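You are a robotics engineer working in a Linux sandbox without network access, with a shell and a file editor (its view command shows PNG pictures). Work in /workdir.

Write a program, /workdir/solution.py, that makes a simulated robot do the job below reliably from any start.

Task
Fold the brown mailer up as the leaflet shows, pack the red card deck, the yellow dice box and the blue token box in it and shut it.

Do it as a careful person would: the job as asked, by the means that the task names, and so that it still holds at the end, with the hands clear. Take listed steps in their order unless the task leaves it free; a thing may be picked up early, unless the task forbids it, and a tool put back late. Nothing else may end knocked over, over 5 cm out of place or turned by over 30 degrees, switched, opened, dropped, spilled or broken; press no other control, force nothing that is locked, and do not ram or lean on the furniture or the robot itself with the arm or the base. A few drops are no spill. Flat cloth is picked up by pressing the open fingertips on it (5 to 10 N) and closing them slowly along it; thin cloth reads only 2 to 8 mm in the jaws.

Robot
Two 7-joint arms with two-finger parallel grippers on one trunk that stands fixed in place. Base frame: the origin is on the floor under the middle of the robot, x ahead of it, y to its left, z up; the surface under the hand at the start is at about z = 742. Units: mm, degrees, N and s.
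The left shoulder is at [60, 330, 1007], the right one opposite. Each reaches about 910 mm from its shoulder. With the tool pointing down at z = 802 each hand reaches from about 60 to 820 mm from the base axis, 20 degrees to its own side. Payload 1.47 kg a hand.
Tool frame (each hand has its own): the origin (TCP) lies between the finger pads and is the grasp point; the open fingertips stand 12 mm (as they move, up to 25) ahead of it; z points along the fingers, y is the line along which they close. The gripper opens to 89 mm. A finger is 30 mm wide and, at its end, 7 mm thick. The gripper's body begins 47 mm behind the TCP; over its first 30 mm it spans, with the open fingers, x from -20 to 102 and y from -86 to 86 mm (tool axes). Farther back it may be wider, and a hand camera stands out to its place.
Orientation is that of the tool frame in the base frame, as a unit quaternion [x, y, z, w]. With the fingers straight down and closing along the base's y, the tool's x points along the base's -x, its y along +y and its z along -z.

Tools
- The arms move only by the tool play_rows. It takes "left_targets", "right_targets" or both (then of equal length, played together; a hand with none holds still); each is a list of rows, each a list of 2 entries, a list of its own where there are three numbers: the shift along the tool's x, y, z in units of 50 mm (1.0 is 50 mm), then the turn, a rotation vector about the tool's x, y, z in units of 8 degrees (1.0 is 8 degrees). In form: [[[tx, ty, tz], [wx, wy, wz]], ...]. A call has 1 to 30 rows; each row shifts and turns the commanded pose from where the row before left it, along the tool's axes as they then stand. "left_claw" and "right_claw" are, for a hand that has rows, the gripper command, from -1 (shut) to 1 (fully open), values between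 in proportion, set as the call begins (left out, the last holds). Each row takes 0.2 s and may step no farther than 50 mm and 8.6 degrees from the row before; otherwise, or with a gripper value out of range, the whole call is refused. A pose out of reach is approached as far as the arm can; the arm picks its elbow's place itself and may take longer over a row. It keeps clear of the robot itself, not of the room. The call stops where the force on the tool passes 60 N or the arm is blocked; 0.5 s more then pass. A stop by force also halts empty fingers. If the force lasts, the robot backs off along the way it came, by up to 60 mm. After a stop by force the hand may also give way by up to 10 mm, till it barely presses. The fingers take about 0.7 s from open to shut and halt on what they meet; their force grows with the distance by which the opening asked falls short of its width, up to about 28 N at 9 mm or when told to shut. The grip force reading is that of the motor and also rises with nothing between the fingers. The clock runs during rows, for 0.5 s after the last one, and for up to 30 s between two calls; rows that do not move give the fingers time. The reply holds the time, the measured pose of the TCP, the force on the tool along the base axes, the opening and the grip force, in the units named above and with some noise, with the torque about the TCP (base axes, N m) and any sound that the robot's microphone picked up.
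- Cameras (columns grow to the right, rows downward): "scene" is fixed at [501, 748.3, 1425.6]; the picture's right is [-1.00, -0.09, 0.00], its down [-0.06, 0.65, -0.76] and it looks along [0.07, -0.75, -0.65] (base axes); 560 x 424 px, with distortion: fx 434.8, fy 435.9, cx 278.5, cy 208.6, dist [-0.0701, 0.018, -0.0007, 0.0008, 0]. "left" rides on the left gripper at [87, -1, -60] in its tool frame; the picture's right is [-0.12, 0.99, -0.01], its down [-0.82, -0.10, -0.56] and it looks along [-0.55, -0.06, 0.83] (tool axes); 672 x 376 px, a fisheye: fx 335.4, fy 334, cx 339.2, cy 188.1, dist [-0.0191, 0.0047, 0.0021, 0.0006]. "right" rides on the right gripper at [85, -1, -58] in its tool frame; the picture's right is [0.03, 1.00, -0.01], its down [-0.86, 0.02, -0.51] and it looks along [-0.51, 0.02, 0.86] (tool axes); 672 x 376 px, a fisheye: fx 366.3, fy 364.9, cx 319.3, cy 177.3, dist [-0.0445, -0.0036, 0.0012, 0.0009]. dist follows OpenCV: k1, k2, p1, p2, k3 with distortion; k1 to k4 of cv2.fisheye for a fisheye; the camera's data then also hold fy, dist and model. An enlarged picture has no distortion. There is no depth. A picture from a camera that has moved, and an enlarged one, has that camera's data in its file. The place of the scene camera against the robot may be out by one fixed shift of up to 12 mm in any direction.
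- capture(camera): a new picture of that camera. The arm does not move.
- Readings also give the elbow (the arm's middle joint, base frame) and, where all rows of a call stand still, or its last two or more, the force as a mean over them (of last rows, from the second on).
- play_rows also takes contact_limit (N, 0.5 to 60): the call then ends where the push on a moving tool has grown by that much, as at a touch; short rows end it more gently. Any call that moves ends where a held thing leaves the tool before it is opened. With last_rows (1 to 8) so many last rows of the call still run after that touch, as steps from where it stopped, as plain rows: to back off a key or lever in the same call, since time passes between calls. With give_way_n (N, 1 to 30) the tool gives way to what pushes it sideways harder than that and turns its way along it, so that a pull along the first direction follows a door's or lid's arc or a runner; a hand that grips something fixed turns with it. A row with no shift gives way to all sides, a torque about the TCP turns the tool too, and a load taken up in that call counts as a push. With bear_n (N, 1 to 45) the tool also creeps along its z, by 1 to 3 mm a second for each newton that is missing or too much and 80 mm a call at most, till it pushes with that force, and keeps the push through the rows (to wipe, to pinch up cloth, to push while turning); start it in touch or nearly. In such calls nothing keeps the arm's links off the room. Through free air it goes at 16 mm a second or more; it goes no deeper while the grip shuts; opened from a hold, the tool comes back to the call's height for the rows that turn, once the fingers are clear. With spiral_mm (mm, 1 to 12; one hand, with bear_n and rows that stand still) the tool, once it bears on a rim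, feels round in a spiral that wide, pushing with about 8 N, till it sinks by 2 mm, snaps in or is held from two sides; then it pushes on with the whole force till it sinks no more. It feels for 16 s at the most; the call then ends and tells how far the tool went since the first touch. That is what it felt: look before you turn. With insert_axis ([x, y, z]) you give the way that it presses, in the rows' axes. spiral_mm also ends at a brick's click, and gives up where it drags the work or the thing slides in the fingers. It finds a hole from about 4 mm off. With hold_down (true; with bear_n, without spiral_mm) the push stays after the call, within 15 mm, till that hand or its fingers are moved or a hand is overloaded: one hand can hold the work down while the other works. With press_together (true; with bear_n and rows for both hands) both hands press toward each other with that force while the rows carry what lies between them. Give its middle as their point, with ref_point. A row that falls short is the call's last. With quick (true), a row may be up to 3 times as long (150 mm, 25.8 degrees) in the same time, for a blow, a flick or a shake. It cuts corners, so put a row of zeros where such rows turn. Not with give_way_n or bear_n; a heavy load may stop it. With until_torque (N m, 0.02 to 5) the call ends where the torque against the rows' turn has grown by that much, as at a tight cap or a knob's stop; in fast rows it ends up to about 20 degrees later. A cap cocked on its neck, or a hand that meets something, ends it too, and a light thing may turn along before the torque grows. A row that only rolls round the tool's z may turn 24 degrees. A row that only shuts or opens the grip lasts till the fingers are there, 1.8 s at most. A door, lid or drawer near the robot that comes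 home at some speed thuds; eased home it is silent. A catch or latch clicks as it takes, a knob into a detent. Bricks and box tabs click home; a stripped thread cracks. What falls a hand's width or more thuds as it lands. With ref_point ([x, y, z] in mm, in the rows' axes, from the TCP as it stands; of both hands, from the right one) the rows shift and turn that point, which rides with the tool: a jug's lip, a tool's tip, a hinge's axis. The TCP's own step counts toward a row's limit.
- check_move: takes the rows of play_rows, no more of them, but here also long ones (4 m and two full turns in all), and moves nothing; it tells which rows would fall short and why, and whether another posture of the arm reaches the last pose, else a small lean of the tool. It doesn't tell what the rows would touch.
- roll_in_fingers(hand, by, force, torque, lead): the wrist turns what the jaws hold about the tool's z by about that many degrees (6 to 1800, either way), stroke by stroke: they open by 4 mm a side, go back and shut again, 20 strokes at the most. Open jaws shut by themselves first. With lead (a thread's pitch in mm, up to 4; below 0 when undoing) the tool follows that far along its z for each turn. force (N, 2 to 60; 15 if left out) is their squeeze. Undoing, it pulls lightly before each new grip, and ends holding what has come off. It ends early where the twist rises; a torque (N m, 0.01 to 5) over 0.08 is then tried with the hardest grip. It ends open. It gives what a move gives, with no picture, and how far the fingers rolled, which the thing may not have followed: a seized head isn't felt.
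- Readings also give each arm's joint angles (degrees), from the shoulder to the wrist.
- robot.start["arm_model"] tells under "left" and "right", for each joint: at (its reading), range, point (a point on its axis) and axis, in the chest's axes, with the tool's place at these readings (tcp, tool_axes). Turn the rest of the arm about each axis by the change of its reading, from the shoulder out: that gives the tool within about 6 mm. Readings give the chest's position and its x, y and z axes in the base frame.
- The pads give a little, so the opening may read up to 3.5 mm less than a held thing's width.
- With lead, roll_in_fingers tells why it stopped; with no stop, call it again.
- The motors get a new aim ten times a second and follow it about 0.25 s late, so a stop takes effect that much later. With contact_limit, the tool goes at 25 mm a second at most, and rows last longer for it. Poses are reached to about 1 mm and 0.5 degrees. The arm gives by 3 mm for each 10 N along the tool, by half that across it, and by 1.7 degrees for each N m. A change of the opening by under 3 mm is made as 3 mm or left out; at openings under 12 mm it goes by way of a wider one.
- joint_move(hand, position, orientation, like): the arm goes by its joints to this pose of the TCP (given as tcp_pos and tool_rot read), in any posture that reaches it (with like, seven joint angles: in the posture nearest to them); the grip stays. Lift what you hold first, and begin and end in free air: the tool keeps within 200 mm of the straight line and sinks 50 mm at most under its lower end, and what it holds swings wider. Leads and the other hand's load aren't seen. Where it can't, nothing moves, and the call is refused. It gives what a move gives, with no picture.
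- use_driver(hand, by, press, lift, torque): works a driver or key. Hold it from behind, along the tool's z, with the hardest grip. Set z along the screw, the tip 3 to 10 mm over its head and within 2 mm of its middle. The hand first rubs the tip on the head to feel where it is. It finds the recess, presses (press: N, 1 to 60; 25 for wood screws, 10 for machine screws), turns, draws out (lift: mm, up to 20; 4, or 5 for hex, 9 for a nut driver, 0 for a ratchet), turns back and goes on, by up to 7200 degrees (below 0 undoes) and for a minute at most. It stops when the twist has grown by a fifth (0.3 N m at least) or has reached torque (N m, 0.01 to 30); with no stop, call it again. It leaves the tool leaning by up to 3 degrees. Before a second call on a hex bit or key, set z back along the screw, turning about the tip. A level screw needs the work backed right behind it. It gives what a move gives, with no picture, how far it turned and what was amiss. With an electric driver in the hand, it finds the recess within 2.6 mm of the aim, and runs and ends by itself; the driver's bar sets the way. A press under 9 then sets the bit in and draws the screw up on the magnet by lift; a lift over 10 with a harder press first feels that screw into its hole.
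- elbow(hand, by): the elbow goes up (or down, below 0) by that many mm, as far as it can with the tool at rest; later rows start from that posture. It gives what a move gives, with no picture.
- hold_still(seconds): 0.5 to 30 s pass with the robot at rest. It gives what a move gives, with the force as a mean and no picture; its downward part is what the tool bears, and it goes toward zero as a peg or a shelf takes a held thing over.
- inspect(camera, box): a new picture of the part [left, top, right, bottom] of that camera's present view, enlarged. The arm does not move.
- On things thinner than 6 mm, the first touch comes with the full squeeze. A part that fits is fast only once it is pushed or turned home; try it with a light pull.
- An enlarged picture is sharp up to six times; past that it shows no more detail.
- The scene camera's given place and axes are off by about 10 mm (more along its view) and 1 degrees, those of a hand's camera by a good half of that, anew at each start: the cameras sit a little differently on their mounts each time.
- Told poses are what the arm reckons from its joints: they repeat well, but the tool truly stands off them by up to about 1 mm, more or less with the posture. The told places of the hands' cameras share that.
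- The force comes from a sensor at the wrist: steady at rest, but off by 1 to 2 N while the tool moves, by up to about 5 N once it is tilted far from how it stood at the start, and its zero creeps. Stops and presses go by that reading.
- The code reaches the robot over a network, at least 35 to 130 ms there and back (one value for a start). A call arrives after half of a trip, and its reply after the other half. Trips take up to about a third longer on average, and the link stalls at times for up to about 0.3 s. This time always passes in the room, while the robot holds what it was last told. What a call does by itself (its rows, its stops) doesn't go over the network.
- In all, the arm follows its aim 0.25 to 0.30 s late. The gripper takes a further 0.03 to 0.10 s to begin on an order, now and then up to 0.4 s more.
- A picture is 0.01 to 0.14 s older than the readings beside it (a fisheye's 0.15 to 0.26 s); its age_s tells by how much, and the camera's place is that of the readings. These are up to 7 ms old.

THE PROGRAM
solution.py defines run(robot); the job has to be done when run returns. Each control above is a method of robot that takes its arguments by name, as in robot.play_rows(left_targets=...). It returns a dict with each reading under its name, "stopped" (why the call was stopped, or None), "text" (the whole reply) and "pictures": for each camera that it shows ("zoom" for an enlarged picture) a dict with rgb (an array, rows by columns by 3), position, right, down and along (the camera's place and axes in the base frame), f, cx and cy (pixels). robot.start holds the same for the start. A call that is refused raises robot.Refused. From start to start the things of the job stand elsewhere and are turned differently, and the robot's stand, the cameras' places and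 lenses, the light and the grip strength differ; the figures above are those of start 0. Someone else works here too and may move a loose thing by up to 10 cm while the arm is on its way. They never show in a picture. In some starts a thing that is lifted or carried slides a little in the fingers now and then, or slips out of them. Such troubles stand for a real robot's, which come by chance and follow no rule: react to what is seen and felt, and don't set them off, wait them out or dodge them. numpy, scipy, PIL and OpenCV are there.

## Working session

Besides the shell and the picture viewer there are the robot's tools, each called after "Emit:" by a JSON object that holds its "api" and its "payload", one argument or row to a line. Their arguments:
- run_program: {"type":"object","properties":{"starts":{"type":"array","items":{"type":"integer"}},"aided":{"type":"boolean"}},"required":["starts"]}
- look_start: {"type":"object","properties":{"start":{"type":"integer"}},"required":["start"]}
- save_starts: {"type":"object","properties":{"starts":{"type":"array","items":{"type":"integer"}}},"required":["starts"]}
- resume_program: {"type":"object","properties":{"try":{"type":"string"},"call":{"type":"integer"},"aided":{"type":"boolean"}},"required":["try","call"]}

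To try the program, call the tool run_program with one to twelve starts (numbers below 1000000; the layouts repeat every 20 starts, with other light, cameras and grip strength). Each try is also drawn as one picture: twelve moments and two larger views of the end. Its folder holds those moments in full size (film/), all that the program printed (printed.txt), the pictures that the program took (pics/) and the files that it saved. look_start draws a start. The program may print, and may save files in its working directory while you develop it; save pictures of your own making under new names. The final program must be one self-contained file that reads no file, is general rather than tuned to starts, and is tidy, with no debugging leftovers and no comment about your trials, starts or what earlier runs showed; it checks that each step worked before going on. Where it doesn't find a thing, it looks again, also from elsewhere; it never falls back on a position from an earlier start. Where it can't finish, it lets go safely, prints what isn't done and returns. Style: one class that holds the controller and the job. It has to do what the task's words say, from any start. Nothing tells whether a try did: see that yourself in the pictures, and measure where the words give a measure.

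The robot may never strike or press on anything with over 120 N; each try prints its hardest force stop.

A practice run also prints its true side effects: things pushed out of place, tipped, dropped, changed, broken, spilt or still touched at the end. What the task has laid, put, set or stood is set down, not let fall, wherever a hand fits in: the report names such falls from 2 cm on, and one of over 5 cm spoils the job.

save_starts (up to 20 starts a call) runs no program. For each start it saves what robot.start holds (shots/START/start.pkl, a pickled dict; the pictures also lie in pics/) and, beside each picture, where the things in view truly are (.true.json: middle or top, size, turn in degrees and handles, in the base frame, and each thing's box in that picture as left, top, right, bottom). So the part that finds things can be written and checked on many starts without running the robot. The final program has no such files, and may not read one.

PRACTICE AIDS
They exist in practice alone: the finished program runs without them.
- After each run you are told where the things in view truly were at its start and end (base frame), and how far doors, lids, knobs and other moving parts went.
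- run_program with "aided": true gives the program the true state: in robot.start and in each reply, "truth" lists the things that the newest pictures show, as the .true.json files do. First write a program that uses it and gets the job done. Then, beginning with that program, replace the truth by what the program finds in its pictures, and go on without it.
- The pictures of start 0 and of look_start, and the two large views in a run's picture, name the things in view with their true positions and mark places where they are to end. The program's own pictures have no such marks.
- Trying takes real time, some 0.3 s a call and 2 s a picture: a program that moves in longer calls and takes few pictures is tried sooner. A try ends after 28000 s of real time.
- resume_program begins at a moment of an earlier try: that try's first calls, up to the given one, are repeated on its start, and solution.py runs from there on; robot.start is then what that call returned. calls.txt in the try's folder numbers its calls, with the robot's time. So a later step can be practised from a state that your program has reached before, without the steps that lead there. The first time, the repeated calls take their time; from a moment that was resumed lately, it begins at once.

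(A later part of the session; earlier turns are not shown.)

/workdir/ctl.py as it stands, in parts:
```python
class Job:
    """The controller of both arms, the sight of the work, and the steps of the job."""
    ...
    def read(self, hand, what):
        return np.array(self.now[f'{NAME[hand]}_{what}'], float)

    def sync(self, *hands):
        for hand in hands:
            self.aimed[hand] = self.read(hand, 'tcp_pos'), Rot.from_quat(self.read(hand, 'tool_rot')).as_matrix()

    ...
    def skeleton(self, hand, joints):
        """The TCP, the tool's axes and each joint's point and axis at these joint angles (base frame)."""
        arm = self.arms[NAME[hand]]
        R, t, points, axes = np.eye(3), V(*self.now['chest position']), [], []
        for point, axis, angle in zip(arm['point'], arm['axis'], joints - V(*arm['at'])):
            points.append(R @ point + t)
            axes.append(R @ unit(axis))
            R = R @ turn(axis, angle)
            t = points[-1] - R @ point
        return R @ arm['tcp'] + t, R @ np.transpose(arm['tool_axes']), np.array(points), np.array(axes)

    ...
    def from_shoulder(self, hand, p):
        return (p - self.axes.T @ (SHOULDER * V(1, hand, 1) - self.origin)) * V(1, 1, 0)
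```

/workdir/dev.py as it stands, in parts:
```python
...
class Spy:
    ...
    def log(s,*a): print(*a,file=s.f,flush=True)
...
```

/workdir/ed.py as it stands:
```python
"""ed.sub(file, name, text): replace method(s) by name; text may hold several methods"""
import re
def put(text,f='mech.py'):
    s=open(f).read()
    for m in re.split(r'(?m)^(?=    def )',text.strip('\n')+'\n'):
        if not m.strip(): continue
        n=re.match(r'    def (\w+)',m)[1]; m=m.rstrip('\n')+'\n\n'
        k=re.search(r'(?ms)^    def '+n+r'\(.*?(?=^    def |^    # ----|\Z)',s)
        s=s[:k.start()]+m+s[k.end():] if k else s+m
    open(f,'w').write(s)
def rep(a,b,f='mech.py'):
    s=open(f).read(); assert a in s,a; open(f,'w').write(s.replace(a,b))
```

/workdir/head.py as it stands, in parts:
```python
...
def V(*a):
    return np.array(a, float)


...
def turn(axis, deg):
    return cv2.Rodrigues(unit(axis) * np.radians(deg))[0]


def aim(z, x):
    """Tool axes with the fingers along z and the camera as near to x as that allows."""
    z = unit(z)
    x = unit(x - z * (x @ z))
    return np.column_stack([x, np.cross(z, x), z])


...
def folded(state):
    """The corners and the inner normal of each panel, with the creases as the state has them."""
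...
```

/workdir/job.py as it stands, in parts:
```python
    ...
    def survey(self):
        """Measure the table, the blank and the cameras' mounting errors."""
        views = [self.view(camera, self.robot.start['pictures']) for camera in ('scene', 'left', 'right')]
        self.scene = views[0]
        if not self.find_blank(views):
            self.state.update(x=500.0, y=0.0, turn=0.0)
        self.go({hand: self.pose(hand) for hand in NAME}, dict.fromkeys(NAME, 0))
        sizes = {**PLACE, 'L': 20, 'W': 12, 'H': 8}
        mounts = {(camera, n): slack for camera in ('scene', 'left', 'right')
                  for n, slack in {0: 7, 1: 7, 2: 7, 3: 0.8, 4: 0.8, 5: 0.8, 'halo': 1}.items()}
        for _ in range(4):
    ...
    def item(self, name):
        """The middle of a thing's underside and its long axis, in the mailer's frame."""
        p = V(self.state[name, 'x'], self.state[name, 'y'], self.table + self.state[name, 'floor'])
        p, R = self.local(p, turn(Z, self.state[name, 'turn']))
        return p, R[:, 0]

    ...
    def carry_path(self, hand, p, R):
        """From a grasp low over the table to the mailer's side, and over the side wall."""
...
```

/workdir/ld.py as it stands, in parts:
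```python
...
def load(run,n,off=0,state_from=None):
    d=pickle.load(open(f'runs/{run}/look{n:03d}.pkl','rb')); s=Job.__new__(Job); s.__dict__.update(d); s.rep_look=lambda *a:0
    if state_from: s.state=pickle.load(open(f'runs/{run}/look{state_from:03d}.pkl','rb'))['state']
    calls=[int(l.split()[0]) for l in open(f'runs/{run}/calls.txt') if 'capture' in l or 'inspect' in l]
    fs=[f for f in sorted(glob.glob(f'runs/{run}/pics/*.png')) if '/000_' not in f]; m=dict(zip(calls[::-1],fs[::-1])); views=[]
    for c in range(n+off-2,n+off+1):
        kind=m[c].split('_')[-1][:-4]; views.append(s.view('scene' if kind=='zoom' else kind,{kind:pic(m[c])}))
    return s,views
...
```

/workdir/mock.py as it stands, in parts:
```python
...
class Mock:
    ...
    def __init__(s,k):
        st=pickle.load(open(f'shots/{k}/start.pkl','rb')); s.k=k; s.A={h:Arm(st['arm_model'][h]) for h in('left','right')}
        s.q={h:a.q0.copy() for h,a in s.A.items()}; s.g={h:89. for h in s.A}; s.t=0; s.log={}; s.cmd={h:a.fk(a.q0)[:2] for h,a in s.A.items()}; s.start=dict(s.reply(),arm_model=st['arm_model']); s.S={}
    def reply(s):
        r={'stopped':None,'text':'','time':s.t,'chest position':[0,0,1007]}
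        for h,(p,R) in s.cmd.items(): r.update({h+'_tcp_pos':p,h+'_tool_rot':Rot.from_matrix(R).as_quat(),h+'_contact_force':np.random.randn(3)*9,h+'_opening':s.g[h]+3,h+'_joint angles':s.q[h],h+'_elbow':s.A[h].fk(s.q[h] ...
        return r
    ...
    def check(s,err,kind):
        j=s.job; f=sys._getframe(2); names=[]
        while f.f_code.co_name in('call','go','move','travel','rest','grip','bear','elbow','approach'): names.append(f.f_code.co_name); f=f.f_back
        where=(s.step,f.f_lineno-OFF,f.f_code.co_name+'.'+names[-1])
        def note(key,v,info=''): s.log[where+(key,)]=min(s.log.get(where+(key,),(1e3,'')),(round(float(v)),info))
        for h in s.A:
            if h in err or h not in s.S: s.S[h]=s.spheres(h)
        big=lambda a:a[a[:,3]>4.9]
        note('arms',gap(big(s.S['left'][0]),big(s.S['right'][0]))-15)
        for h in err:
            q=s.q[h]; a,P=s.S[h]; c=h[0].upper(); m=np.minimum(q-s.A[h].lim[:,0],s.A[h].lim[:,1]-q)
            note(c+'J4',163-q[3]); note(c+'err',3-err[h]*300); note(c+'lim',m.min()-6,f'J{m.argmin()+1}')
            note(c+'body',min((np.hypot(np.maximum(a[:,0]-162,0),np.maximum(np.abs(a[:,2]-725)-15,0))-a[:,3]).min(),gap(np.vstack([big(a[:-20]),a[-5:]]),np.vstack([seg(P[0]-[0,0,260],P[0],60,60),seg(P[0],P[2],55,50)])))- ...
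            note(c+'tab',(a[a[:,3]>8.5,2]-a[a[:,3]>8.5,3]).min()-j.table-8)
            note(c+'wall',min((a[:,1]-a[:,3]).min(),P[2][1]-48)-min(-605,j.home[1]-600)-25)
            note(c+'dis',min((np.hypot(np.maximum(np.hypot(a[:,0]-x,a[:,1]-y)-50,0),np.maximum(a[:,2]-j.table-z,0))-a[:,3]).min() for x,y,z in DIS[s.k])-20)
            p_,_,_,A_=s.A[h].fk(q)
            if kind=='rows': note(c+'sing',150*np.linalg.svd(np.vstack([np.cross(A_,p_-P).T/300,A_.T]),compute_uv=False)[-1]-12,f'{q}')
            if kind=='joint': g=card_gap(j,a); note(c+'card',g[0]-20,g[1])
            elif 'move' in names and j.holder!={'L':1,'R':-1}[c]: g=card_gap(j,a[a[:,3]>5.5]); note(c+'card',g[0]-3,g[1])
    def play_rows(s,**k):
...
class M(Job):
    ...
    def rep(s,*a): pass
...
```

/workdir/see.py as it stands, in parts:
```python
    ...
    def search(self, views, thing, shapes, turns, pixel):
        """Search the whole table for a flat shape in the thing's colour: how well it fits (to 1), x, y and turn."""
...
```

Emit:
{"api": "run_program", "payload": {
  "starts": [8,9,10,11,12],
  "aided": true
}}

```text
start 8: the program ran to its end; ended at 765 s after 504 calls; force stops 0; side effects: none; picture: runs/057_start8/film.png
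truly, at the start (base frame, mm): brown mailer middle [520.0, -38.0, 733.0], turned -122.0 degrees; red card deck middle [682.0, 248.0, 739.0], turned -121.0 degrees; brown mailer inside top [524.0, -40.0, 734.0], turned -122.0 degrees; yellow dice box middle [418.0, -390.0, 739.0], turned -47.0 degrees; blue token box middle [605.0, -364.0, 739.0], turned 143.0 degrees; brown mailer right inner wall middle [404.0, -226.0, 733.0], turned to 0.0 degrees (shut 90.0, open 0.0); brown mailer right wall top middle [426.0, -191.0, 733.0], turned to 0.0 degrees (shut 90.0, open 0.0); brown mailer right back ear middle [539.0, -196.0, 733.0], turned to 0.0 degrees (shut 90.0, open 0.0); brown mailer right outer wall middle [447.0, -156.0, 733.0], turned to -0.0 degrees (shut 90.0, open 0.0); brown mailer right lid wing middle [628.0, -243.0, 733.0], turned to 0.0 degrees (shut 90.0, open 0.0); brown mailer right front ear middle [370.0, -92.0, 733.0], turned to -0.0 degrees (shut 90.0, open 0.0); brown mailer front wall middle [435.0, 15.0, 733.0], turned to 0.0 degrees (shut 90.0, open 0.0); brown mailer back wall middle [606.0, -91.0, 733.0], turned to -0.0 degrees (shut 90.0, open 0.0); brown mailer left front ear middle [502.0, 121.0, 733.0], turned to -0.0 degrees (shut 90.0, open 0.0); canister middle [397.0, -588.0, 814.0], turned -68.0 degrees; brown mailer lid middle [690.0, -142.0, 733.0], turned to -0.0 degrees (shut 90.0, open 0.0)
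truly, at the end (base frame, mm): brown mailer left wall top middle [499.0, 60.0, 809.0], turned to 86.9 degrees (shut 90.0, open 0.0); brown mailer right wall top middle [498.0, -136.0, 809.0], turned to 86.5 degrees (shut 90.0, open 0.0); brown mailer left lid wing middle [499.0, 49.0, 781.0], turned to 95.0 degrees (shut 90.0, open 0.0); brown mailer right lid wing middle [499.0, -125.0, 781.0], turned to 95.9 degrees (shut 90.0, open 0.0); brown mailer left outer wall middle [499.0, 63.0, 771.0], turned to 89.7 degrees (shut 90.0, open 0.0); brown mailer right outer wall middle [498.0, -139.0, 771.0], turned to 89.7 degrees (shut 90.0, open 0.0); brown mailer left inner wall middle [499.0, 56.0, 772.0], turned to 92.6 degrees (shut 90.0, open 0.0); brown mailer right inner wall middle [498.0, -132.0, 772.0], turned to 92.9 degrees (shut 90.0, open 0.0); brown mailer lid middle [499.0, -38.0, 809.0], turned to 88.4 degrees (shut 90.0, open 0.0); brown mailer tuck flap middle [439.0, -38.0, 775.0], turned to 91.3 degrees (shut 90.0, open 0.0); brown mailer front wall middle [436.0, -38.0, 770.0], turned to 89.2 degrees (shut 90.0, open 0.0); brown mailer back wall middle [560.0, -38.0, 771.0], turned to 91.0 degrees (shut 90.0, open 0.0); canister middle [397.0, -588.0, 814.0], turned -68.0 degrees
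truly, parts that move: brown mailer right inner wall turns from 90 (shut) to 0 (open) degrees: 0 at the start, 0 to 109.4 on the way, 92.9 at the end; brown mailer right wall top turns from 90 (shut) to 0 (open) degrees: 0 at the start, -0.2 to 98.1 on the way, 86.5 at the end; brown mailer right back ear turns from 90 (shut) to 0 (open) degrees: 0 at the start, -77.4 to 149.9 on the way, 89.6 at the end; brown mailer right outer wall turns from 90 (shut) to 0 (open) degrees: -0 at the start, -0 to 90.3 on the way, 89.7 at the end; brown mailer right lid wing turns from 90 (shut) to 0 (open) degrees: 0 at the start, -4.8 to 163.8 on the way, 95.9 at the end; brown mailer right front ear turns from 90 (shut) to 0 (open) degrees: -0 at the start, -78.9 to 154.1 on the way, 89.6 at the end; brown mailer front wall turns from 90 (shut) to 0 (open) degrees: 0 at the start, 0 to 162 on the way, 89.2 at the end; brown mailer back wall turns from 90 (shut) to 0 (open) degrees: -0 at the start, -0 to 162.3 on the way, 91 at the end
cpu 27

start 9: the program ran to its end; ended at 1370 s after 1063 calls; force stops 0; side effects: none; picture: runs/057_start9/film.png
truly, at the start (base frame, mm): brown mailer middle [496.0, -46.0, 733.0], turned -61.0 degrees; red card deck middle [672.0, 263.0, 739.0], turned 72.0 degrees; brown mailer inside top [500.0, -44.0, 734.0], turned -61.0 degrees; yellow dice box middle [515.0, -329.0, 739.0], turned -148.0 degrees; blue token box middle [707.0, -283.0, 739.0], turned 68.0 degrees; brown mailer left outer wall middle [431.0, 71.0, 733.0], turned to -0.0 degrees (shut 90.0, open 0.0); brown mailer left wall top middle [411.0, 107.0, 733.0], turned to 0.0 degrees (shut 90.0, open 0.0); brown mailer left back ear middle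 [519.0, 102.0, 733.0], turned to 0.0 degrees (shut 90.0, open 0.0); brown mailer left inner wall middle [391.0, 141.0, 733.0], turned to 0.0 degrees (shut 90.0, open 0.0); brown mailer left front ear middle [358.0, 12.0, 733.0], turned to -0.0 degrees (shut 90.0, open 0.0); brown mailer left lid wing middle [602.0, 143.0, 733.0], turned to 0.0 degrees (shut 90.0, open 0.0); brown mailer back wall middle [578.0, 0.0, 733.0], turned to -0.0 degrees (shut 90.0, open 0.0); brown mailer front wall middle [415.0, -92.0, 733.0], turned to -0.0 degrees (shut 90.0, open 0.0); brown mailer lid middle [658.0, 44.0, 733.0], turned to -0.0 degrees (shut 90.0, open 0.0); brown mailer right front ear middle [474.0, -195.0, 733.0], turned to -0.0 degrees (shut 90.0, open 0.0); brown mailer right back ear middle [634.0, -105.0, 733.0], turned to 0.0 degrees (shut 90.0, open 0.0)
truly, at the end (base frame, mm): brown mailer middle [490.0, -45.0, 733.0], turned -90.0 degrees; red card deck middle [483.0, -62.0, 742.0], turned 1.0 degrees; brown mailer inside top [494.0, -45.0, 734.0], turned -90.0 degrees; yellow dice box middle [484.0, -64.0, 758.0], turned 1.0 degrees; blue token box middle [709.0, -284.0, 739.0], turned 67.0 degrees; brown mailer right lid wing middle [544.0, -158.0, 862.0], turned to 1.4 degrees (shut 90.0, open 0.0); brown mailer left lid wing middle [545.0, 69.0, 862.0], turned to -1.1 degrees (shut 90.0, open 0.0); brown mailer tuck flap middle [541.0, -45.0, 950.0], turned to 0.8 degrees (shut 90.0, open 0.0); brown mailer right wall top middle [491.0, -138.0, 807.0], turned to 91.2 degrees (shut 90.0, open 0.0); brown mailer left wall top middle [490.0, 49.0, 807.0], turned to 89.1 degrees (shut 90.0, open 0.0); brown mailer lid middle [544.0, -45.0, 862.0],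 turned to 1.2 degrees (shut 90.0, open 0.0); brown mailer right outer wall middle [491.0, -142.0, 770.0], turned to 89.6 degrees (shut 90.0, open 0.0); brown mailer left outer wall middle [490.0, 52.0, 770.0], turned to 89.6 degrees (shut 90.0, open 0.0); brown mailer right inner wall middle [491.0, -135.0, 771.0], turned to 88.3 degrees (shut 90.0, open 0.0); brown mailer left inner wall middle [490.0, 45.0, 771.0], turned to 90.4 degrees (shut 90.0, open 0.0); brown mailer front wall middle [434.0, -45.0, 770.0], turned to 90.0 degrees (shut 90.0, open 0.0)
truly, parts that move: brown mailer left outer wall turns from 90 (shut) to 0 (open) degrees: -0 at the start, -0 to 90.3 on the way, 89.6 at the end; brown mailer left wall top turns from 90 (shut) to 0 (open) degrees: 0 at the start, 0 to 98.2 on the way, 89.1 at the end; brown mailer left back ear turns from 90 (shut) to 0 (open) degrees: 0 at the start, -77 to 148.8 on the way, 89.5 at the end; brown mailer left inner wall turns from 90 (shut) to 0 (open) degrees: 0 at the start, 0 to 109.1 on the way, 90.4 at the end; brown mailer left front ear turns from 90 (shut) to 0 (open) degrees: -0 at the start, -78.9 to 156.4 on the way, 89.5 at the end; brown mailer left lid wing turns from 90 (shut) to 0 (open) degrees: 0 at the start, -4.5 to 2.7 on the way, -1.1 at the end; brown mailer back wall turns from 90 (shut) to 0 (open) degrees: -0 at the start, -0 to 162.5 on the way, 90.6 at the end; brown mailer front wall turns from 90 (shut) to 0 (open) degrees: -0 at the start, -0 to 161.9 on the way, 90 at the end
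TROUBLE 10 packing the blue token box the blue token box could not be packed
cpu 83

start 10: the program ran to its end; ended at 1056 s after 709 calls; force stops 0; side effects: none; picture: runs/057_start10/film.png
truly, at the start (base frame, mm): brown mailer middle [478.0, -56.0, 750.0], turned -97.0 degrees; red card deck middle [624.0, 282.0, 756.0], turned 87.0 degrees; brown mailer inside top [482.0, -56.0, 752.0], turned -97.0 degrees; yellow dice box middle [506.0, -480.0, 756.0], turned -95.0 degrees; blue token box middle [625.0, -348.0, 757.0], turned -141.0 degrees; brown mailer left front ear middle [407.0, 79.0, 750.0], turned to -0.0 degrees (shut 90.0, open 0.0); brown mailer left outer wall middle [494.0, 82.0, 750.0], turned to -0.0 degrees (shut 90.0, open 0.0); brown mailer left wall top middle [499.0, 119.0, 750.0], turned to 0.0 degrees (shut 90.0, open 0.0); brown mailer front wall middle [391.0, -46.0, 750.0], turned to -0.0 degrees (shut 90.0, open 0.0); brown mailer left inner wall middle [503.0, 155.0, 750.0], turned to 0.0 degrees (shut 90.0, open 0.0); brown mailer right inner wall middle [454.0, -267.0, 750.0], turned to 0.0 degrees (shut 90.0, open 0.0); brown mailer right wall top middle [458.0, -230.0, 750.0], turned to 0.0 degrees (shut 90.0, open 0.0); brown mailer right front ear middle [378.0, -170.0, 750.0], turned to -0.0 degrees (shut 90.0, open 0.0); brown mailer right outer wall middle [463.0, -193.0, 750.0], turned to -0.0 degrees (shut 90.0, open 0.0); brown mailer left back ear middle [579.0, 59.0, 750.0], turned to 0.0 degrees (shut 90.0, open 0.0); brown mailer back wall middle [566.0, -66.0, 750.0], turned to -0.0 degrees (shut 90.0, open 0.0)
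truly, at the end (base frame, mm): brown mailer middle [491.0, -65.0, 750.0], turned -86.0 degrees; brown mailer left wall top middle [484.0, 37.0, 818.0], turned to 86.0 degrees (shut 90.0, open 0.0); brown mailer right wall top middle [499.0, -166.0, 818.0], turned to 89.2 degrees (shut 90.0, open 0.0); brown mailer left lid wing middle [485.0, 27.0, 798.0], turned to 93.5 degrees (shut 90.0, open 0.0); brown mailer right lid wing middle [498.0, -155.0, 798.0], turned to 94.9 degrees (shut 90.0, open 0.0); brown mailer left outer wall middle [483.0, 40.0, 784.0], turned to 89.6 degrees (shut 90.0, open 0.0); brown mailer left inner wall middle [484.0, 33.0, 785.0], turned to 93.4 degrees (shut 90.0, open 0.0); brown mailer right outer wall middle [499.0, -169.0, 784.0], turned to 89.6 degrees (shut 90.0, open 0.0); brown mailer right inner wall middle [498.0, -162.0, 785.0], turned to 90.2 degrees (shut 90.0, open 0.0); brown mailer lid middle [493.0, -64.0, 823.0], turned to 85.1 degrees (shut 90.0, open 0.0); brown mailer tuck flap middle [441.0, -68.0, 797.0], turned to 93.9 degrees (shut 90.0, open 0.0); brown mailer front wall middle [437.0, -68.0, 784.0], turned to 89.2 degrees (shut 90.0, open 0.0); brown mailer back wall middle [545.0, -61.0, 784.0], turned to 89.7 degrees (shut 90.0, open 0.0)
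truly, parts that move: brown mailer left front ear turns from 90 (shut) to 0 (open) degrees: -0 at the start, -78.9 to 154.1 on the way, 89.5 at the end; brown mailer left outer wall turns from 90 (shut) to 0 (open) degrees: -0 at the start, -0.2 to 90.4 on the way, 89.6 at the end; brown mailer left wall top turns from 90 (shut) to 0 (open) degrees: 0 at the start, 0 to 98.7 on the way, 86 at the end; brown mailer front wall turns from 90 (shut) to 0 (open) degrees: -0 at the start, -0 to 161.8 on the way, 89.2 at the end; brown mailer left inner wall turns from 90 (shut) to 0 (open) degrees: 0 at the start, 0 to 110.1 on the way, 93.4 at the end; brown mailer right inner wall turns from 90 (shut) to 0 (open) degrees: 0 at the start, 0 to 109.3 on the way, 90.2 at the end; brown mailer right wall top turns from 90 (shut) to 0 (open) degrees: 0 at the start, -0.2 to 99.4 on the way, 89.2 at the end; brown mailer right front ear turns from 90 (shut) to 0 (open) degrees: -0 at the start, -78.9 to 155.6 on the way, 90 at the end
TROUBLE 13 shutting the lid the lid does not stay shut
cpu 34

start 11: the program ran to its end; ended at 426 s after 420 calls; force stops 0; side effects: none; picture: runs/057_start11/film.png
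truly, at the start (base frame, mm): brown mailer middle [588.0, -18.0, 738.0], turned -118.0 degrees; red card deck middle [704.0, 298.0, 744.0], turned 112.0 degrees; brown mailer inside top [591.0, -20.0, 739.0], turned -118.0 degrees; yellow dice box middle [849.0, -301.0, 744.0], turned 179.0 degrees; blue token box middle [671.0, -403.0, 745.0], turned 51.0 degrees; brown mailer left front ear middle [565.0, 125.0, 738.0], turned to -0.0 degrees (shut 90.0, open 0.0); brown mailer front wall middle [509.0, 24.0, 738.0], turned to 0.0 degrees (shut 90.0, open 0.0); brown mailer right inner wall middle [490.0, -201.0, 738.0], turned to 0.0 degrees (shut 90.0, open 0.0); brown mailer right wall top middle [508.0, -167.0, 738.0], turned to 0.0 degrees (shut 90.0, open 0.0); brown mailer left outer wall middle [649.0, 97.0, 738.0], turned to -0.0 degrees (shut 90.0, open 0.0); brown mailer right outer wall middle [527.0, -133.0, 738.0], turned to -0.0 degrees (shut 90.0, open 0.0); brown mailer right front ear middle [456.0, -78.0, 738.0], turned to -0.0 degrees (shut 90.0, open 0.0); brown mailer left wall top middle [668.0, 131.0, 738.0], turned to 0.0 degrees (shut 90.0, open 0.0); brown mailer left inner wall middle [686.0, 165.0, 738.0], turned to 0.0 degrees (shut 90.0, open 0.0); brown mailer right back ear middle [612.0, -161.0, 738.0], turned to 0.0 degrees (shut 90.0, open 0.0); brown mailer left back ear middle [720.0, 42.0, 738.0], turned to 0.0 degrees (shut 90.0, open 0.0)
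truly, at the end (base frame, mm): brown mailer middle [530.0, -18.0, 738.0], turned -95.0 degrees; red card deck middle [704.0, 298.0, 744.0], turned 112.0 degrees; brown mailer inside top [533.0, -18.0, 739.0], turned -95.0 degrees; yellow dice box middle [725.0, -262.0, 744.0], turned 179.0 degrees; blue token box middle [671.0, -403.0, 745.0], turned 51.0 degrees; brown mailer right inner wall middle [510.0, -224.0, 738.0], turned to 0.0 degrees (shut 90.0, open 0.0); brown mailer right wall top middle [514.0, -186.0, 738.0], turned to 0.0 degrees (shut 90.0, open 0.0); brown mailer left front ear middle [452.0, 105.0, 738.0], turned to 0.0 degrees (shut 90.0, open 0.0); brown mailer right front ear middle [431.0, -124.0, 738.0], turned to 0.0 degrees (shut 90.0, open 0.0); brown mailer left inner wall middle [549.0, 189.0, 738.0], turned to 0.2 degrees (shut 90.0, open 0.0); brown mailer right outer wall middle [518.0, -147.0, 738.0], turned to 0.0 degrees (shut 90.0, open 0.0); brown mailer left wall top middle [545.0, 151.0, 738.0], turned to 0.3 degrees (shut 90.0, open 0.0); brown mailer left outer wall middle [541.0, 112.0, 738.0], turned to -0.0 degrees (shut 90.0, open 0.0); brown mailer right back ear middle [607.0, -140.0, 738.0], turned to 0.0 degrees (shut 90.0, open 0.0); brown mailer front wall middle [441.0, -9.0, 738.0], turned to 0.0 degrees (shut 90.0, open 0.0); brown mailer left back ear middle [628.0, 89.0, 738.0], turned to 0.0 degrees (shut 90.0, open 0.0)
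truly, parts that move: brown mailer left front ear turns from 90 (shut) to 0 (open) degrees: -0 at the start, -0 to -0 on the way, 0 at the end; brown mailer front wall turns from 90 (shut) to 0 (open) degrees: 0 at the start, 0 to 0 on the way, 0 at the end; brown mailer right inner wall turns from 90 (shut) to 0 (open) degrees: 0 at the start, 0 to 0 on the way, 0 at the end; brown mailer right wall top turns from 90 (shut) to 0 (open) degrees: 0 at the start, 0 to 0 on the way, 0 at the end; brown mailer left outer wall turns from 90 (shut) to 0 (open) degrees: -0 at the start, -0 to -0 on the way, -0 at the end; brown mailer right outer wall turns from 90 (shut) to 0 (open) degrees: -0 at the start, -0 to -0 on the way, 0 at the end; brown mailer right front ear turns from 90 (shut) to 0 (open) degrees: -0 at the start, -0 to -0 on the way, 0 at the end; brown mailer left wall top turns from 90 (shut) to 0 (open) degrees: 0 at the start, 0 to 0.3 on the way, 0.3 at the end
TROUBLE 1 raising the front wall the blank could not be slid to the edge of the table
cpu 26

start 12: the program ran to its end; ended at 931 s after 606 calls; force stops 0; side effects: none; picture: runs/057_start12/film.png
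truly, at the start (base frame, mm): brown mailer middle [555.0, -46.0, 748.0], turned -107.0 degrees; red card deck middle [728.0, -399.0, 754.0], turned -27.0 degrees; brown mailer inside top [558.0, -47.0, 749.0], turned -107.0 degrees; yellow dice box middle [525.0, 363.0, 754.0], turned -9.0 degrees; blue token box middle [638.0, -293.0, 754.0], turned -155.0 degrees; brown mailer left front ear middle [505.0, 96.0, 748.0], turned to -0.0 degrees (shut 90.0, open 0.0); brown mailer right inner wall middle [494.0, -246.0, 748.0], turned to 0.0 degrees (shut 90.0, open 0.0); brown mailer right wall top middle [505.0, -211.0, 748.0], turned to 0.0 degrees (shut 90.0, open 0.0); brown mailer front wall middle [469.0, -20.0, 748.0], turned to 0.0 degrees (shut 90.0, open 0.0); brown mailer left outer wall middle [594.0, 83.0, 748.0], turned to -0.0 degrees (shut 90.0, open 0.0); brown mailer left wall top middle [604.0, 119.0, 748.0], turned to 0.0 degrees (shut 90.0, open 0.0); brown mailer right outer wall middle [516.0, -175.0, 748.0], turned to -0.0 degrees (shut 90.0, open 0.0); brown mailer left inner wall middle [615.0, 154.0, 748.0], turned to 0.0 degrees (shut 90.0, open 0.0); brown mailer right front ear middle [435.0, -137.0, 748.0], turned to -0.0 degrees (shut 90.0, open 0.0); brown mailer right back ear middle [604.0, -188.0, 748.0], turned to 0.0 degrees (shut 90.0, open 0.0); brown mailer left back ear middle [674.0, 45.0, 748.0], turned to 0.0 degrees (shut 90.0, open 0.0)
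truly, at the end (base frame, mm): brown mailer left wall top middle [489.0, 52.0, 816.0], turned to 87.8 degrees (shut 90.0, open 0.0); brown mailer right wall top middle [490.0, -143.0, 816.0], turned to 89.9 degrees (shut 90.0, open 0.0); brown mailer right lid wing middle [490.0, -133.0, 791.0], turned to 94.1 degrees (shut 90.0, open 0.0); brown mailer left lid wing middle [489.0, 42.0, 791.0], turned to 94.9 degrees (shut 90.0, open 0.0); brown mailer right outer wall middle [490.0, -146.0, 782.0], turned to 89.6 degrees (shut 90.0, open 0.0); brown mailer left outer wall middle [489.0, 55.0, 782.0], turned to 89.6 degrees (shut 90.0, open 0.0); brown mailer left inner wall middle [489.0, 48.0, 783.0], turned to 91.6 degrees (shut 90.0, open 0.0); brown mailer right inner wall middle [490.0, -139.0, 783.0], turned to 89.5 degrees (shut 90.0, open 0.0); brown mailer lid middle [490.0, -45.0, 817.0], turned to 88.4 degrees (shut 90.0, open 0.0); brown mailer tuck flap middle [437.0, -45.0, 786.0], turned to 91.3 degrees (shut 90.0, open 0.0); brown mailer front wall middle [434.0, -45.0, 782.0], turned to 89.2 degrees (shut 90.0, open 0.0); brown mailer back wall middle [544.0, -45.0, 782.0], turned to 91.1 degrees (shut 90.0, open 0.0)
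truly, parts that move: brown mailer left front ear turns from 90 (shut) to 0 (open) degrees: -0 at the start, -78.9 to 155.6 on the way, 89.5 at the end; brown mailer right inner wall turns from 90 (shut) to 0 (open) degrees: 0 at the start, 0 to 109.3 on the way, 89.5 at the end; brown mailer right wall top turns from 90 (shut) to 0 (open) degrees: 0 at the start, -0.2 to 98.3 on the way, 89.9 at the end; brown mailer front wall turns from 90 (shut) to 0 (open) degrees: 0 at the start, 0 to 161.7 on the way, 89.2 at the end; brown mailer left outer wall turns from 90 (shut) to 0 (open) degrees: -0 at the start, -0 to 90.4 on the way, 89.6 at the end; brown mailer left wall top turns from 90 (shut) to 0 (open) degrees: 0 at the start, 0 to 98.5 on the way, 87.8 at the end; brown mailer right outer wall turns from 90 (shut) to 0 (open) degrees: -0 at the start, -0 to 90.4 on the way, 89.6 at the end; brown mailer left inner wall turns from 90 (shut) to 0 (open) degrees: 0 at the start, 0 to 109.4 on the way, 91.6 at the end
cpu 42
```

```bash
cd /workdir; cat > lg <<'E'
#!/bin/sh
# lg run from to : compact log
sed -n "/== $2 /,/== $3 /p" runs/$1/log.txt | sed 's/  */ /g; s/\[ /[/g' | grep -v "left the tool\|^ [~^]\|File \"" 
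E
chmod +x lg; ./lg 057_start9 8 11 | sed 's/[LR][WI][TW]=[0-9()]* *//g' | cut -c1-140 | head -48; echo; ./lg 057_start11 1 2 | grep "dragged" | cut -c1-110 | head -6; grep dims runs/057_start11/log.txt
```

```text
== 8 packing the red card deck after call 341
[345 516s] LOOK 0.98 [489. -44.4 0.8] err[-0. 0.6 -0.2]
[354] items 0.00 red err[0.7 0.8 -0.3 -0.8 -0.7] yel err[-2. -0.4 0.8 -1.9 -1.5] blu err[-4.6 -11.9 88.7 -17.3 -3.4]
[358] items 1.00 red err[-0.7 0.4 -0.3 -1.2 -0.8]
[361 538s] grasp l:[186.6 305. 0.9] f[-0.3 0.6 -0.1] o60 M=[-0. -0.6 1.5] 0 t0
[366 544s] LOOK 0.99 [489.9 -43.9 0.7] err[0.9 1.1 -0.3]
[367] items 0.72 red err[-0.5 0.9 -0.3 -1.2 -0.8]
 # 370 ['stopped in row 6 (left hand): the force on the tool changed by as much as was asked; the commanded p']
[370 551s] set l:[8.6 -0.4 4. ] f[-0.4 0.1 0.2] o60 M=[2.1 -1.1 1.5] 0 t0
== 9 packing the yellow dice box after call 374
[378 558s] LOOK 0.99 [491.3 -44.8 0.7] err[-0.7 0.2 -0.3]
[379] items 0.00 yel err[-2. -0.4 0.8 -2.2 -1.4] blu err[-5.2 -11.5 -87. -16.2 -3.2]
[383] items 1.00 yel err[-0.5 -0.4 0.1 -1.6 -0.7]
[386 570s] grasp r:[21.3 -364.5 3.7] f[0.9 0.1 0.9] o37 M=[0.7 -0.2 1.5] 0 t0
[391 577s] LOOK 1.00 [491.7 -45.6 0.8] err[-0.3 -0.6 -0.2]
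[392] items 0.48 yel err[-0.5 -1.1 -0.2 -1.6 -0.7]
 # 395 ['stopped in row 6 (right hand): the force on the tool changed by as much as was asked; the commanded ']
[395 583s] set r:[9.2 0. 22.6] f[0.5 0.4 0.7] o37 M=[1.3 0.5 1.5] 0 t0
== 10 packing the blue token box after call 399
[403 590s] LOOK 0.99 [492.2 -44.6 0.6] err[-0.8 0.4 -0.4]
[408] items 0.00 blu err[-1.3 -0.2 0.2 -1.9 -0.9]
[412] items 1.00 blu err[-0.4 0.4 -0. -1.5 -0.4]
[415 608s] grasp r:[211.8 -240.3 2.3] f[0.3 0.1 0.4] o52 M=[0.8 -0.4 1.5] 0 t0
[420 614s] LOOK 1.00 [407.3 57.9 -57.1] err[0.3 -0.1 -0.1] L=3
[430 630s] LOOK 0.99 [406.9 58.3 -57. ] err[-0.1 0.3 0. ]
[431] items 0.00 blu err[-3.1 -1.3 -0.5 -3.6 -1.6]
[438 638s] LOOK 0.95 [406.7 58.2 -57. ] err[-0.3 0.2 -0. ]
[441 644s] pinched l:[-56.7 42.5 52.9] f[-0.5 -0.5 0.2] o3 M=[-0.5 0.7 1.5] 0 t0
[446 647s] LOOK 0.97 [489.8 -44.9 -0.1] err[-0.2 0.1 -0.1]
[453 653s] LOOK 0.99 [489.9 -45. -0. ] err[-0.1 0. -0. ]
[457 655s] LOOK 0.99 [489.8 -45. -0. ] err[-0.2 0. -0. ]
[462] items 0.00 blu err[-2. -0.1 0.8 -1.7 -1.5]
[466] items 1.00 blu err[-0.7 0.1 -0.3 -1.4 -0.4]
[469 671s] grasp r:[217.5 -237.8 2.8] f[0.2 0.1 0.7] o52 M=[0.2 -0. 1.5] 0 t0
[474 678s] LOOK 0.99 [409.1 60.1 -57. ] err[0.1 0.1 -0. ] L=3
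 # 476 ['stopped in row 7 (right hand): the force on the tool changed by as much as was asked; the commanded ']
[484 694s] LOOK 0.99 [408.9 60.4 -56.8] err[-0.1 0.4 0.2] L=3
[485] items 0.00 blu err[-2.8 -0.2 -1.6 -3. -1.2]
[492 703s] LOOK 0.96 [408.5 60.1 -56.9] err[-0.5 0.1 0.1] RLW=3
[495 708s] pinched l:[-55.8 41.9 52.5] f[-0.1 0. -0.1] o3 M=[0.4 0.3 1.5] -0 t0
[500 713s] LOOK 0.98 [488.7 -45.7 -0.2] err[-1.3 0.3 -0.2]
[507 719s] LOOK 0.99 [489.5 -45.8 -0.1] err[-0.5 0.2 -0.1]
[511 720s] LOOK 0.99 [489.5 -45.8 -0.1] err[-0.5 0.2 -0.1]
[516] items 0.00 blu err[-1.6 0.1 0.2 -1.6 -1.2]
[520] items 1.00 blu err[-1.1 -0. -0.1 -1.3 -0.4]
[523 737s] grasp r:[218.1 -237.6 4. ] f[0.2 0.3 2. ] o53 M=[0.5 -0.2 1.5] 0 t0
[528 743s] LOOK 1.00 [405.9 57.4 -58.5] err[-0.1 0.4 -0.5] L=3
 # 530 ['stopped in row 7 (right hand): the force on the tool changed by as much as was asked; the commanded ']

[56 80s] dragged l:[5. 128.7 -8.6] f[8.2 -2.3 14.4] o82 M=[11.5 3.7 1.6] -10 t0
[74 98s] dragged l:[3.2 129.8 -8.1] f[3.9 1.8 12.2] o82 M=[9.4 4.6 1.6] -10 t0
[91 115s] dragged l:[1.6 130.4 -7.9] f[4. 0.5 11.2] o82 M=[7.5 3.6 1.6] -9 t0
[107 131s] dragged l:[3. 129.1 -8.6] f[5.1 1.2 13.1] o82 M=[3.5 2.5 1.6] -7 t0
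[123 147s] dragged l:[3.1 129.8 -8.5] f[5.9 0.3 11.8] o83 M=[2.5 2.4 1.6] -6 t0
[163 185s] dragged l:[1.3 130.9 -7.7] f[3.6 0.3 10.6] o82 M=[1.5 2.4 1.6] -6 t0
dims [189.7 108.4  71.7 736.4] [456.   -1.4]
```

```bash
cd /workdir && grep dims runs/057_start10/log.txt; ./lg 057_start10 8 99 | sed 's/[LR][WI][TW]=[0-9()]* *//g' | grep -v "LOOK\|#\|b115\|b162" | cut -c1-190 | head -34; python3 sm.py 057_start12 160; python3 sm.py 057_start8 160
```

```text
dims [209.3 108.3  67.9 748.8] [390.   -5.8]
== 8 packing the red card deck after call 298
[303] items 0.00 red err[1.5 1.7 -0.5 -2.1 -1.4] yel err[0.5 0.3 0.1 -2.2 -1.9] blu err[1.3 1.1 -0.2 -4. -1.9]
[307] items 1.00 red err[-0.1 0.8 -0.2 -1.4 -1. ]
[310 473s] grasp l:[133. 337.5 1.9] f[-0.3 -0.1 -0.3] o55 M=[-1. -1.2 1.2] 0 t0
[316] items 0.40 red err[0.7 1.4 -0.2 -1.4 -1. ]
[319 486s] set l:[9.4 -1.5 5.1] f[-0.4 -0.7 -0.4] o55 M=[-0.5 -1. 1.2] 0 t0
== 9 packing the yellow dice box after call 323
[328] items 0.00 yel err[0.5 0.1 0.2 -2.2 -2. ] blu err[1.1 1.1 -0.2 -4.2 -1.9]
[332] items 1.00 yel err[0.7 0.6 -0.4 -1.9 -0.7]
[335 506s] grasp r:[17.8 -423.5 4.3] f[0.9 -0. 0.3] o35 M=[-1.1 -0.8 1.2] 0 t0
[341] items 0.28 yel err[-0.3 0.9 0.7 -1.9 -0.7]
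[344 517s] set r:[8.6 0.5 22.6] f[0.7 0.7 0.6] o35 M=[-0.1 0.4 1.2] 0 t0
== 10 packing the blue token box after call 348
[353] items 0.00 blu err[1.2 0.6 -0.7 -4.7 -1.7]
[357] items 1.00 blu err[1.2 -0.2 -0.5 -1.4 -1.4]
[360 537s] grasp r:[136.1 -292.8 2.6] f[0.8 0.1 0.6] o50 M=[-0.5 -0.5 1.2] 0 t0
[366] items 0.32 blu err[0.2 0.7 -0.4 -1.4 -1.4]
[369 549s] set r:[5.3 0.1 36.2] f[0.4 0.7 0.6] o50 M=[-0.4 -0.3 1.2] 0 t0
== 11 folding the right wing after call 373
[381 565s] pinched l:[-54.3 49.7 45.6] f[0.1 -0.1 -0.3] o3 M=[-0.4 -0.7 1.2] -1 t0
== 12 folding the left wing after call 401
[412 608s] pinched r:[-54.3 -10.3 47. ] f[0.5 0. 3.1] o3 RLW=95 M=[-0.4 -0.1 1.2] 0 t0
== 13 shutting the lid after call 432
[447 655s] steady r:[-3.6 -97.3 72.4] f[-1.3 -0.9 14.4] o0 LLW=94 RLW=95 M=[-0.5 -0.6 1.2] 0 t0
[454 663s] pinched l:[57.4 73.7 194.9] f[-0.3 -1. -0.9] o3 LLW=94 RLW=95 M=[-0.3 -0.8 1.2] -0 t0
[456 672s] creased l:[-32. 73.9 136.6] f[-2.5 0.5 -0.8] o3 r:[-2.7 -97.5 72.3] f[-1.1 -0.8 22.3] o0 LLW=94 L=40 RLW=95 TF=80 M=[1.7 -0.8 1.2] -1 t0
[459 678s] out l:[-4.3 118.8 173.6] f[0.2 -0.9 -1.1] o20 LLW=94 L=21 RLW=95 M=[1.7 -0.8 1.2] -0 t0
[463 691s] 87 l:[-31.2 59.6 98. ] f[1.5 3.3 17.5] o56 r:[-2.8 -96.9 72.4] f[0.3 0.3 21.4] o0 FW=88 LLW=94 L=74 RLW=95 TF=101 M=[-1.2 1.3 1.2] 1 t0
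[465 698s] pressed l:[-31.2 59.6 97.8] f[1.8 2.5 14.5] o56 r:[-2.8 -97. 72.3] f[-0. 0. 21.6] o0 FW=87 LLW=94 L=75 RLW=95 TF=100 M=[-1.2 1.3 1.2] 1 t0
[476 715s] steady r:[-5.3 -97.3 72.3] f[-2.3 -0.7 14.8] o0 FW=88 LLW=94 L=73 RLW=95 TF=102 M=[1. -1.1 1.2] 0 t0
[483 723s] 87 l:[-31.4 60.1 98.2] f[1.8 1.4 14.7] o57 r:[-5.5 -97.2 72.3] f[-2.6 -0.5 20.8] o0 FW=87 LLW=94 L=77 RLW=95 TF=98 M=[0.8 -1. 1.2] 0 t0
[485 730s] pressed l:[-31.5 60.1 97.8] f[1.5 1.6 15.1] o56 r:[-5.5 -97.2 72.4] f[-2.6 -0.5 20.7] o0 FW=87 LLW=94 L=77 RLW=95 TF=98 M=[0.8 -1. 1.2] 0 t0
[496 746s] steady r:[-5.1 -97.3 72.2] f[-2.4 -0.6 14.9] o0 FW=88 LLW=94 L=73 RLW=95 TF=101 M=[-0.4 -0.3 1.2] 1 t0
[503 754s] 87 l:[-31.9 59.6 97.8] f[2.3 0.5 13.8] o57 r:[-4.8 -97.3 72.2] f[-3. -0.9 21. ] o0 FW=86 LLW=94 L=79 RLW=95 TF=96 M=[-0.3 -0.3 1.2] 0 t0
##### runs/057_start12
2 [145 206s] LOOK 0.81 [397.9 -39.3 -12.5] err[-5.1 0.7 0.5] FW=94 BW=10(25) LFE=-44 RFE=-43
2  raise RuntimeError('the mailer is not where it was to be held')
2 RuntimeError: the mailer is not where it was to be held
2 [145 206s] RETRY l:[263.8 126.8 88.8] f[ 0.4 0.3 -0.2] o0 r:[ 121.1 -201.9 0.6] f[-7.4 -3.9 21.8] o0 BW=25 RFE=-43 M=[ 5.2 0.4 25.7] -0 t25
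2 [170 254s] pinched r:[-54.7 -45.3 46.4] f[0.1 0.6 0.6] o3 BW=24 LFE=-43 RFE=-43 M=[0.2 0.6 2.7] -0 t1
8 [426 663s] grasp r:[ 42.1 -293. 0.9] f[-0.7 0.2 0.2] o60 M=[-1. 0.6 1.7] -0 t0
8 [443 686s] grasp r:[ 42.4 -292.4 0.9] f[-0.6 0.3 0.3] o60 M=[-1.1 0.7 1.7] -0 t0
last [606 931s] LOOK 1.00 [489.2 -45.6 0.2] err[ 0.2 -0.6 0.2] L=92(88) TF=85(91) LLW=90(95) RLW=90(94) | slides 0 drags 3
##### runs/057_start8
last [504 765s] LOOK 0.99 [499.1 -37.2 -0.6] err[ 0.1 0.8 -0.6] LWT=90(87) LIW=90(93) LLW=90(95) RWT=90(86) RIW=90(93) RLW=90(96) | slides 1 drags 2
```

```bash
cd /workdir && ./lg 057_start12 8 9 | sed 's/[LR][WI][TW]=[0-9()]* *//g' | cut -c1-130 | grep -v "LOOK 0.9[89]\|items 0.00" | head -24; grep "left the tool" runs/057_start12/log.txt | awk '$2>395 && $2<460' | cut -c1-70; cat > e.py <<'E'
from ld import *
import re
for run in sorted(glob.glob('runs/05[3-7]*')):
    L=open(f'{run}/log.txt').read().split('\n')
    i=[i for i,l in enumerate(L) if 'dragged' in l]
    if not i: continue
    i=i[0]; a=[l for l in L[:i] if 'LOOK' in l][-1]; b=[l for l in L[i:] if 'LOOK' in l][0]
    g=lambda l:V(*map(float,re.search(r'LOOK \S+ \[(.*?)\]',l)[1].split()))
    f=V(*map(float,re.search(r' f\[(.*?)\]',L[i])[1].split()))
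    print(run[5:],L[i].split()[3][0],'moved',g(b)-g(a),'mu %.2f'%(np.hypot(*f[:2])/f[2]),'left',re.sub(r'\s+',' ',L[i].split('M=')[1]))
C=[]
for k in range(20):
    st=pickle.load(open(f'shots/{k}/start.pkl','rb'))
    for h in('left','right'): C.append(Rot.from_quat(st[h+'_tool_rot']).as_matrix().T@(V(*st['pictures'][h]['position'])-st[h+'_tcp_pos']))
C=np.array(C); print(C.min(0),C.max(0),C[19])
E
python3 e.py
```

```text
== 8 packing the red card deck after call 386
[395] items 1.00 red err[0.3 0.1 -0.1 -2. -0.8]
[406] items 1.00 red err[0.3 0.3 0. -1.6 -0.5]
[409 639s] grasp r:[237.8 -353.3 1.7] f[-0.6 -0.1 0.5] o60 M=[-1.1 0.6 1.7] -0 t0
[418 651s] LOOK 1.00 [490. -45.6 0.1] err[1. -0.6 0.1]
[423] items 1.00 red err[0.5 -0.2 -0.2 -2.1 -0.9]
[426 663s] grasp r:[42.1 -293. 0.9] f[-0.7 0.2 0.2] o60 M=[-1. 0.6 1.7] -0 t0
[435 673s] LOOK 1.00 [490.1 -45.7 0.1] err[1.1 -0.7 0.1]
[440] items 1.00 red err[0.6 0.2 0.1 -2.2 -0.9]
[443 686s] grasp r:[42.4 -292.4 0.9] f[-0.6 0.3 0.3] o60 M=[-1.1 0.7 1.7] -0 t0
[449] items 0.76 red err[-0.1 -1.2 -1.9 -2.2 -0.9]
 # 452 ['stopped in row 3 (right hand): the force on the tool changed by as much as was asked; the commanded ']
[452 699s] set r:[8.3 0.3 10.9] f[-0.6 0.7 0.3] o60 M=[2.5 0.5 1.7] 1 t0
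== 9 packing the yellow dice box after call 456
   # 410 ['stopped in row 18 (right hand): the held thing left the too
   # 427 ['stopped in row 4 (right hand): the held thing left the tool
053_start1 l moved [-10.9  -2.3   4.6] mu 0.36 left [14.5 -1.8 1.8] -2 t0
053_start17 l moved [-14.7 -97.4  10.9] mu 0.37 left [9.8 0.5 1.3] 2 t0
054_start0 r moved [-33.4   2.4 -25.4] mu 0.21 left [2.6 1.3 1.4] 3 t0
054_start17 l moved [ -17.6 -106.2   11.1] mu 0.27 left [ 4.5 -7.8 1.1] 2 t0
054_start2 r moved [-80.3   6.3 -20.5] mu 0.36 left [19. 3.3 0.8] -2 t0
055_start4 r moved [-67.    0.1  -6.8] mu 0.49 left [39.3 4.9 0.8] -5 t0
055_start5 l moved [-81.9   2.2  41.9] mu 0.38 left [9.7 0.5 0.6] -2 t0
055_start6 l moved [-4.2 25.5  8.2] mu 0.32 left [ 4.7 -3.1 1.7] -1 t0
055_start7 r moved [-65.4   5.2 -21.5] mu 0.20 left [9.3 4.8 1.8] -1 t0
056_start15 r moved [-101.    -3.   -50.4] mu 0.35 left [13.8 -0.5 0.6] 2 t0
056_start4 r moved [-65.   -0.1  -6.7] mu 0.48 left [40.2 3.9 2. ] -5 t0
056_start5 l moved [-80.1   3.4  42.5] mu 0.39 left [12.8 1.4 0.6] -2 t0
056_start7 r moved [-62.9   3.1 -21.7] mu 0.28 left [11.1 2.8 1.6] -1 t0
057_start10 l moved [-17.7  -2.6   1.3] mu 0.29 left [ 5.4 -2.7 1.2] 1 t0
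057_start11 l moved [-47.8   4.   17.3] mu 0.59 left [11.5 3.7 1.6] -10 t0
057_start12 l moved [-57.9  -1.   18.9] mu 0.49 left [24.6 -3.4 1.7] -2 t0
057_start8 l moved [-41.9   1.2  16.1] mu 0.41 left [6.1 0.9 2. ] -6 t0
057_start9 r moved [-36.4   1.6 -20.9] mu 0.28 left [8. 1. 1.5] 1 t0
[ 82.4  -6.1 -63.1] [ 95.    5.6 -56.2] [ 82.4   2.6 -57.8]
```

```bash
cd /workdir && python3 - <<'E'
from ed import *
rep("elif 'move' in names and","elif ('move' in names or f.f_code.co_name in('lay_in','slide','lower')) and",'mock.py')
E
OMP_NUM_THREADS=1 timeout 570 python3 mock.py "range(20)" 10 2>&1 | grep "lay_in\|slide\|lower\|take\|pack" | cut -c1-200; cat > e.py <<'E'
from ld import *
d=pickle.load(open('runs/057_start9/look420.pkl','rb')); s=Job.__new__(Job); s.__dict__.update(d); s.aimed={}; s.sync(1,-1)
s.state.update(x=492.2,y=-44.6,turn=.6); name='blue token box'; hand=-1
away=s.from_shoulder(hand,s.item(name)[0]); pitch=np.interp(np.linalg.norm(away),[640,690],[6,0]); p,along=s.item(name)
for a in(45,80):
    R=aim(-Z,along*np.sign(along@turn(Z,-hand*a)@away))@turn(Y,-pitch)
    print(a,pitch,[(q.round(),Q[:,0]) for q,Q in s.carry_path(hand,p,R)][:4])
print(s.L,s.W,s.H,folded(s.state)['right lid wing'][0])
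E
python3 e.py | cut -c1-330
```

```text
189 slide.go Rcard -3 right lid wing r12 n=1 [17]
656 lower.go Lcard -9 front wall r15 n=4 [8, 0, 16, 5]
656 lower.go Rcard -7 front wall r15 n=4 [19, 4, 6, 7]
45 5.000037804060021 [(array([ 212., -240.,   28.]), array([ 0.4,  0.9, -0.1])), (array([ 212., -267.,   28.]), array([ 0.4,  0.9, -0.1])), (array([ -25., -267.,   28.]), array([-0.3,  0.9, -0.1])), (array([ -25., -187.,   28.]), array([-0.8,  0.6, -0.1]))]
80 5.000037804060021 [(array([ 212., -240.,   28.]), array([ 0.4,  0.9, -0.1])), (array([ 212., -267.,   28.]), array([ 0.4,  0.9, -0.1])), (array([ -25., -267.,   28.]), array([-0.3,  0.9, -0.1])), (array([ -25., -187.,   28.]), array([-0.8,  0.6, -0.1]))]
194.21002149675408 112.56415205836812 74.67286869390205 [[  56.1  -85.6   79.2]
 [  56.3 -105.1   82.7]
 [  56.1 -121.3   92.3]
 [  55.6 -137.6  108.4]
 [  55.  -150.6  126.4]
 [  53.7 -150.6  156.2]
 [  51.6  -85.6  177.9]]
```

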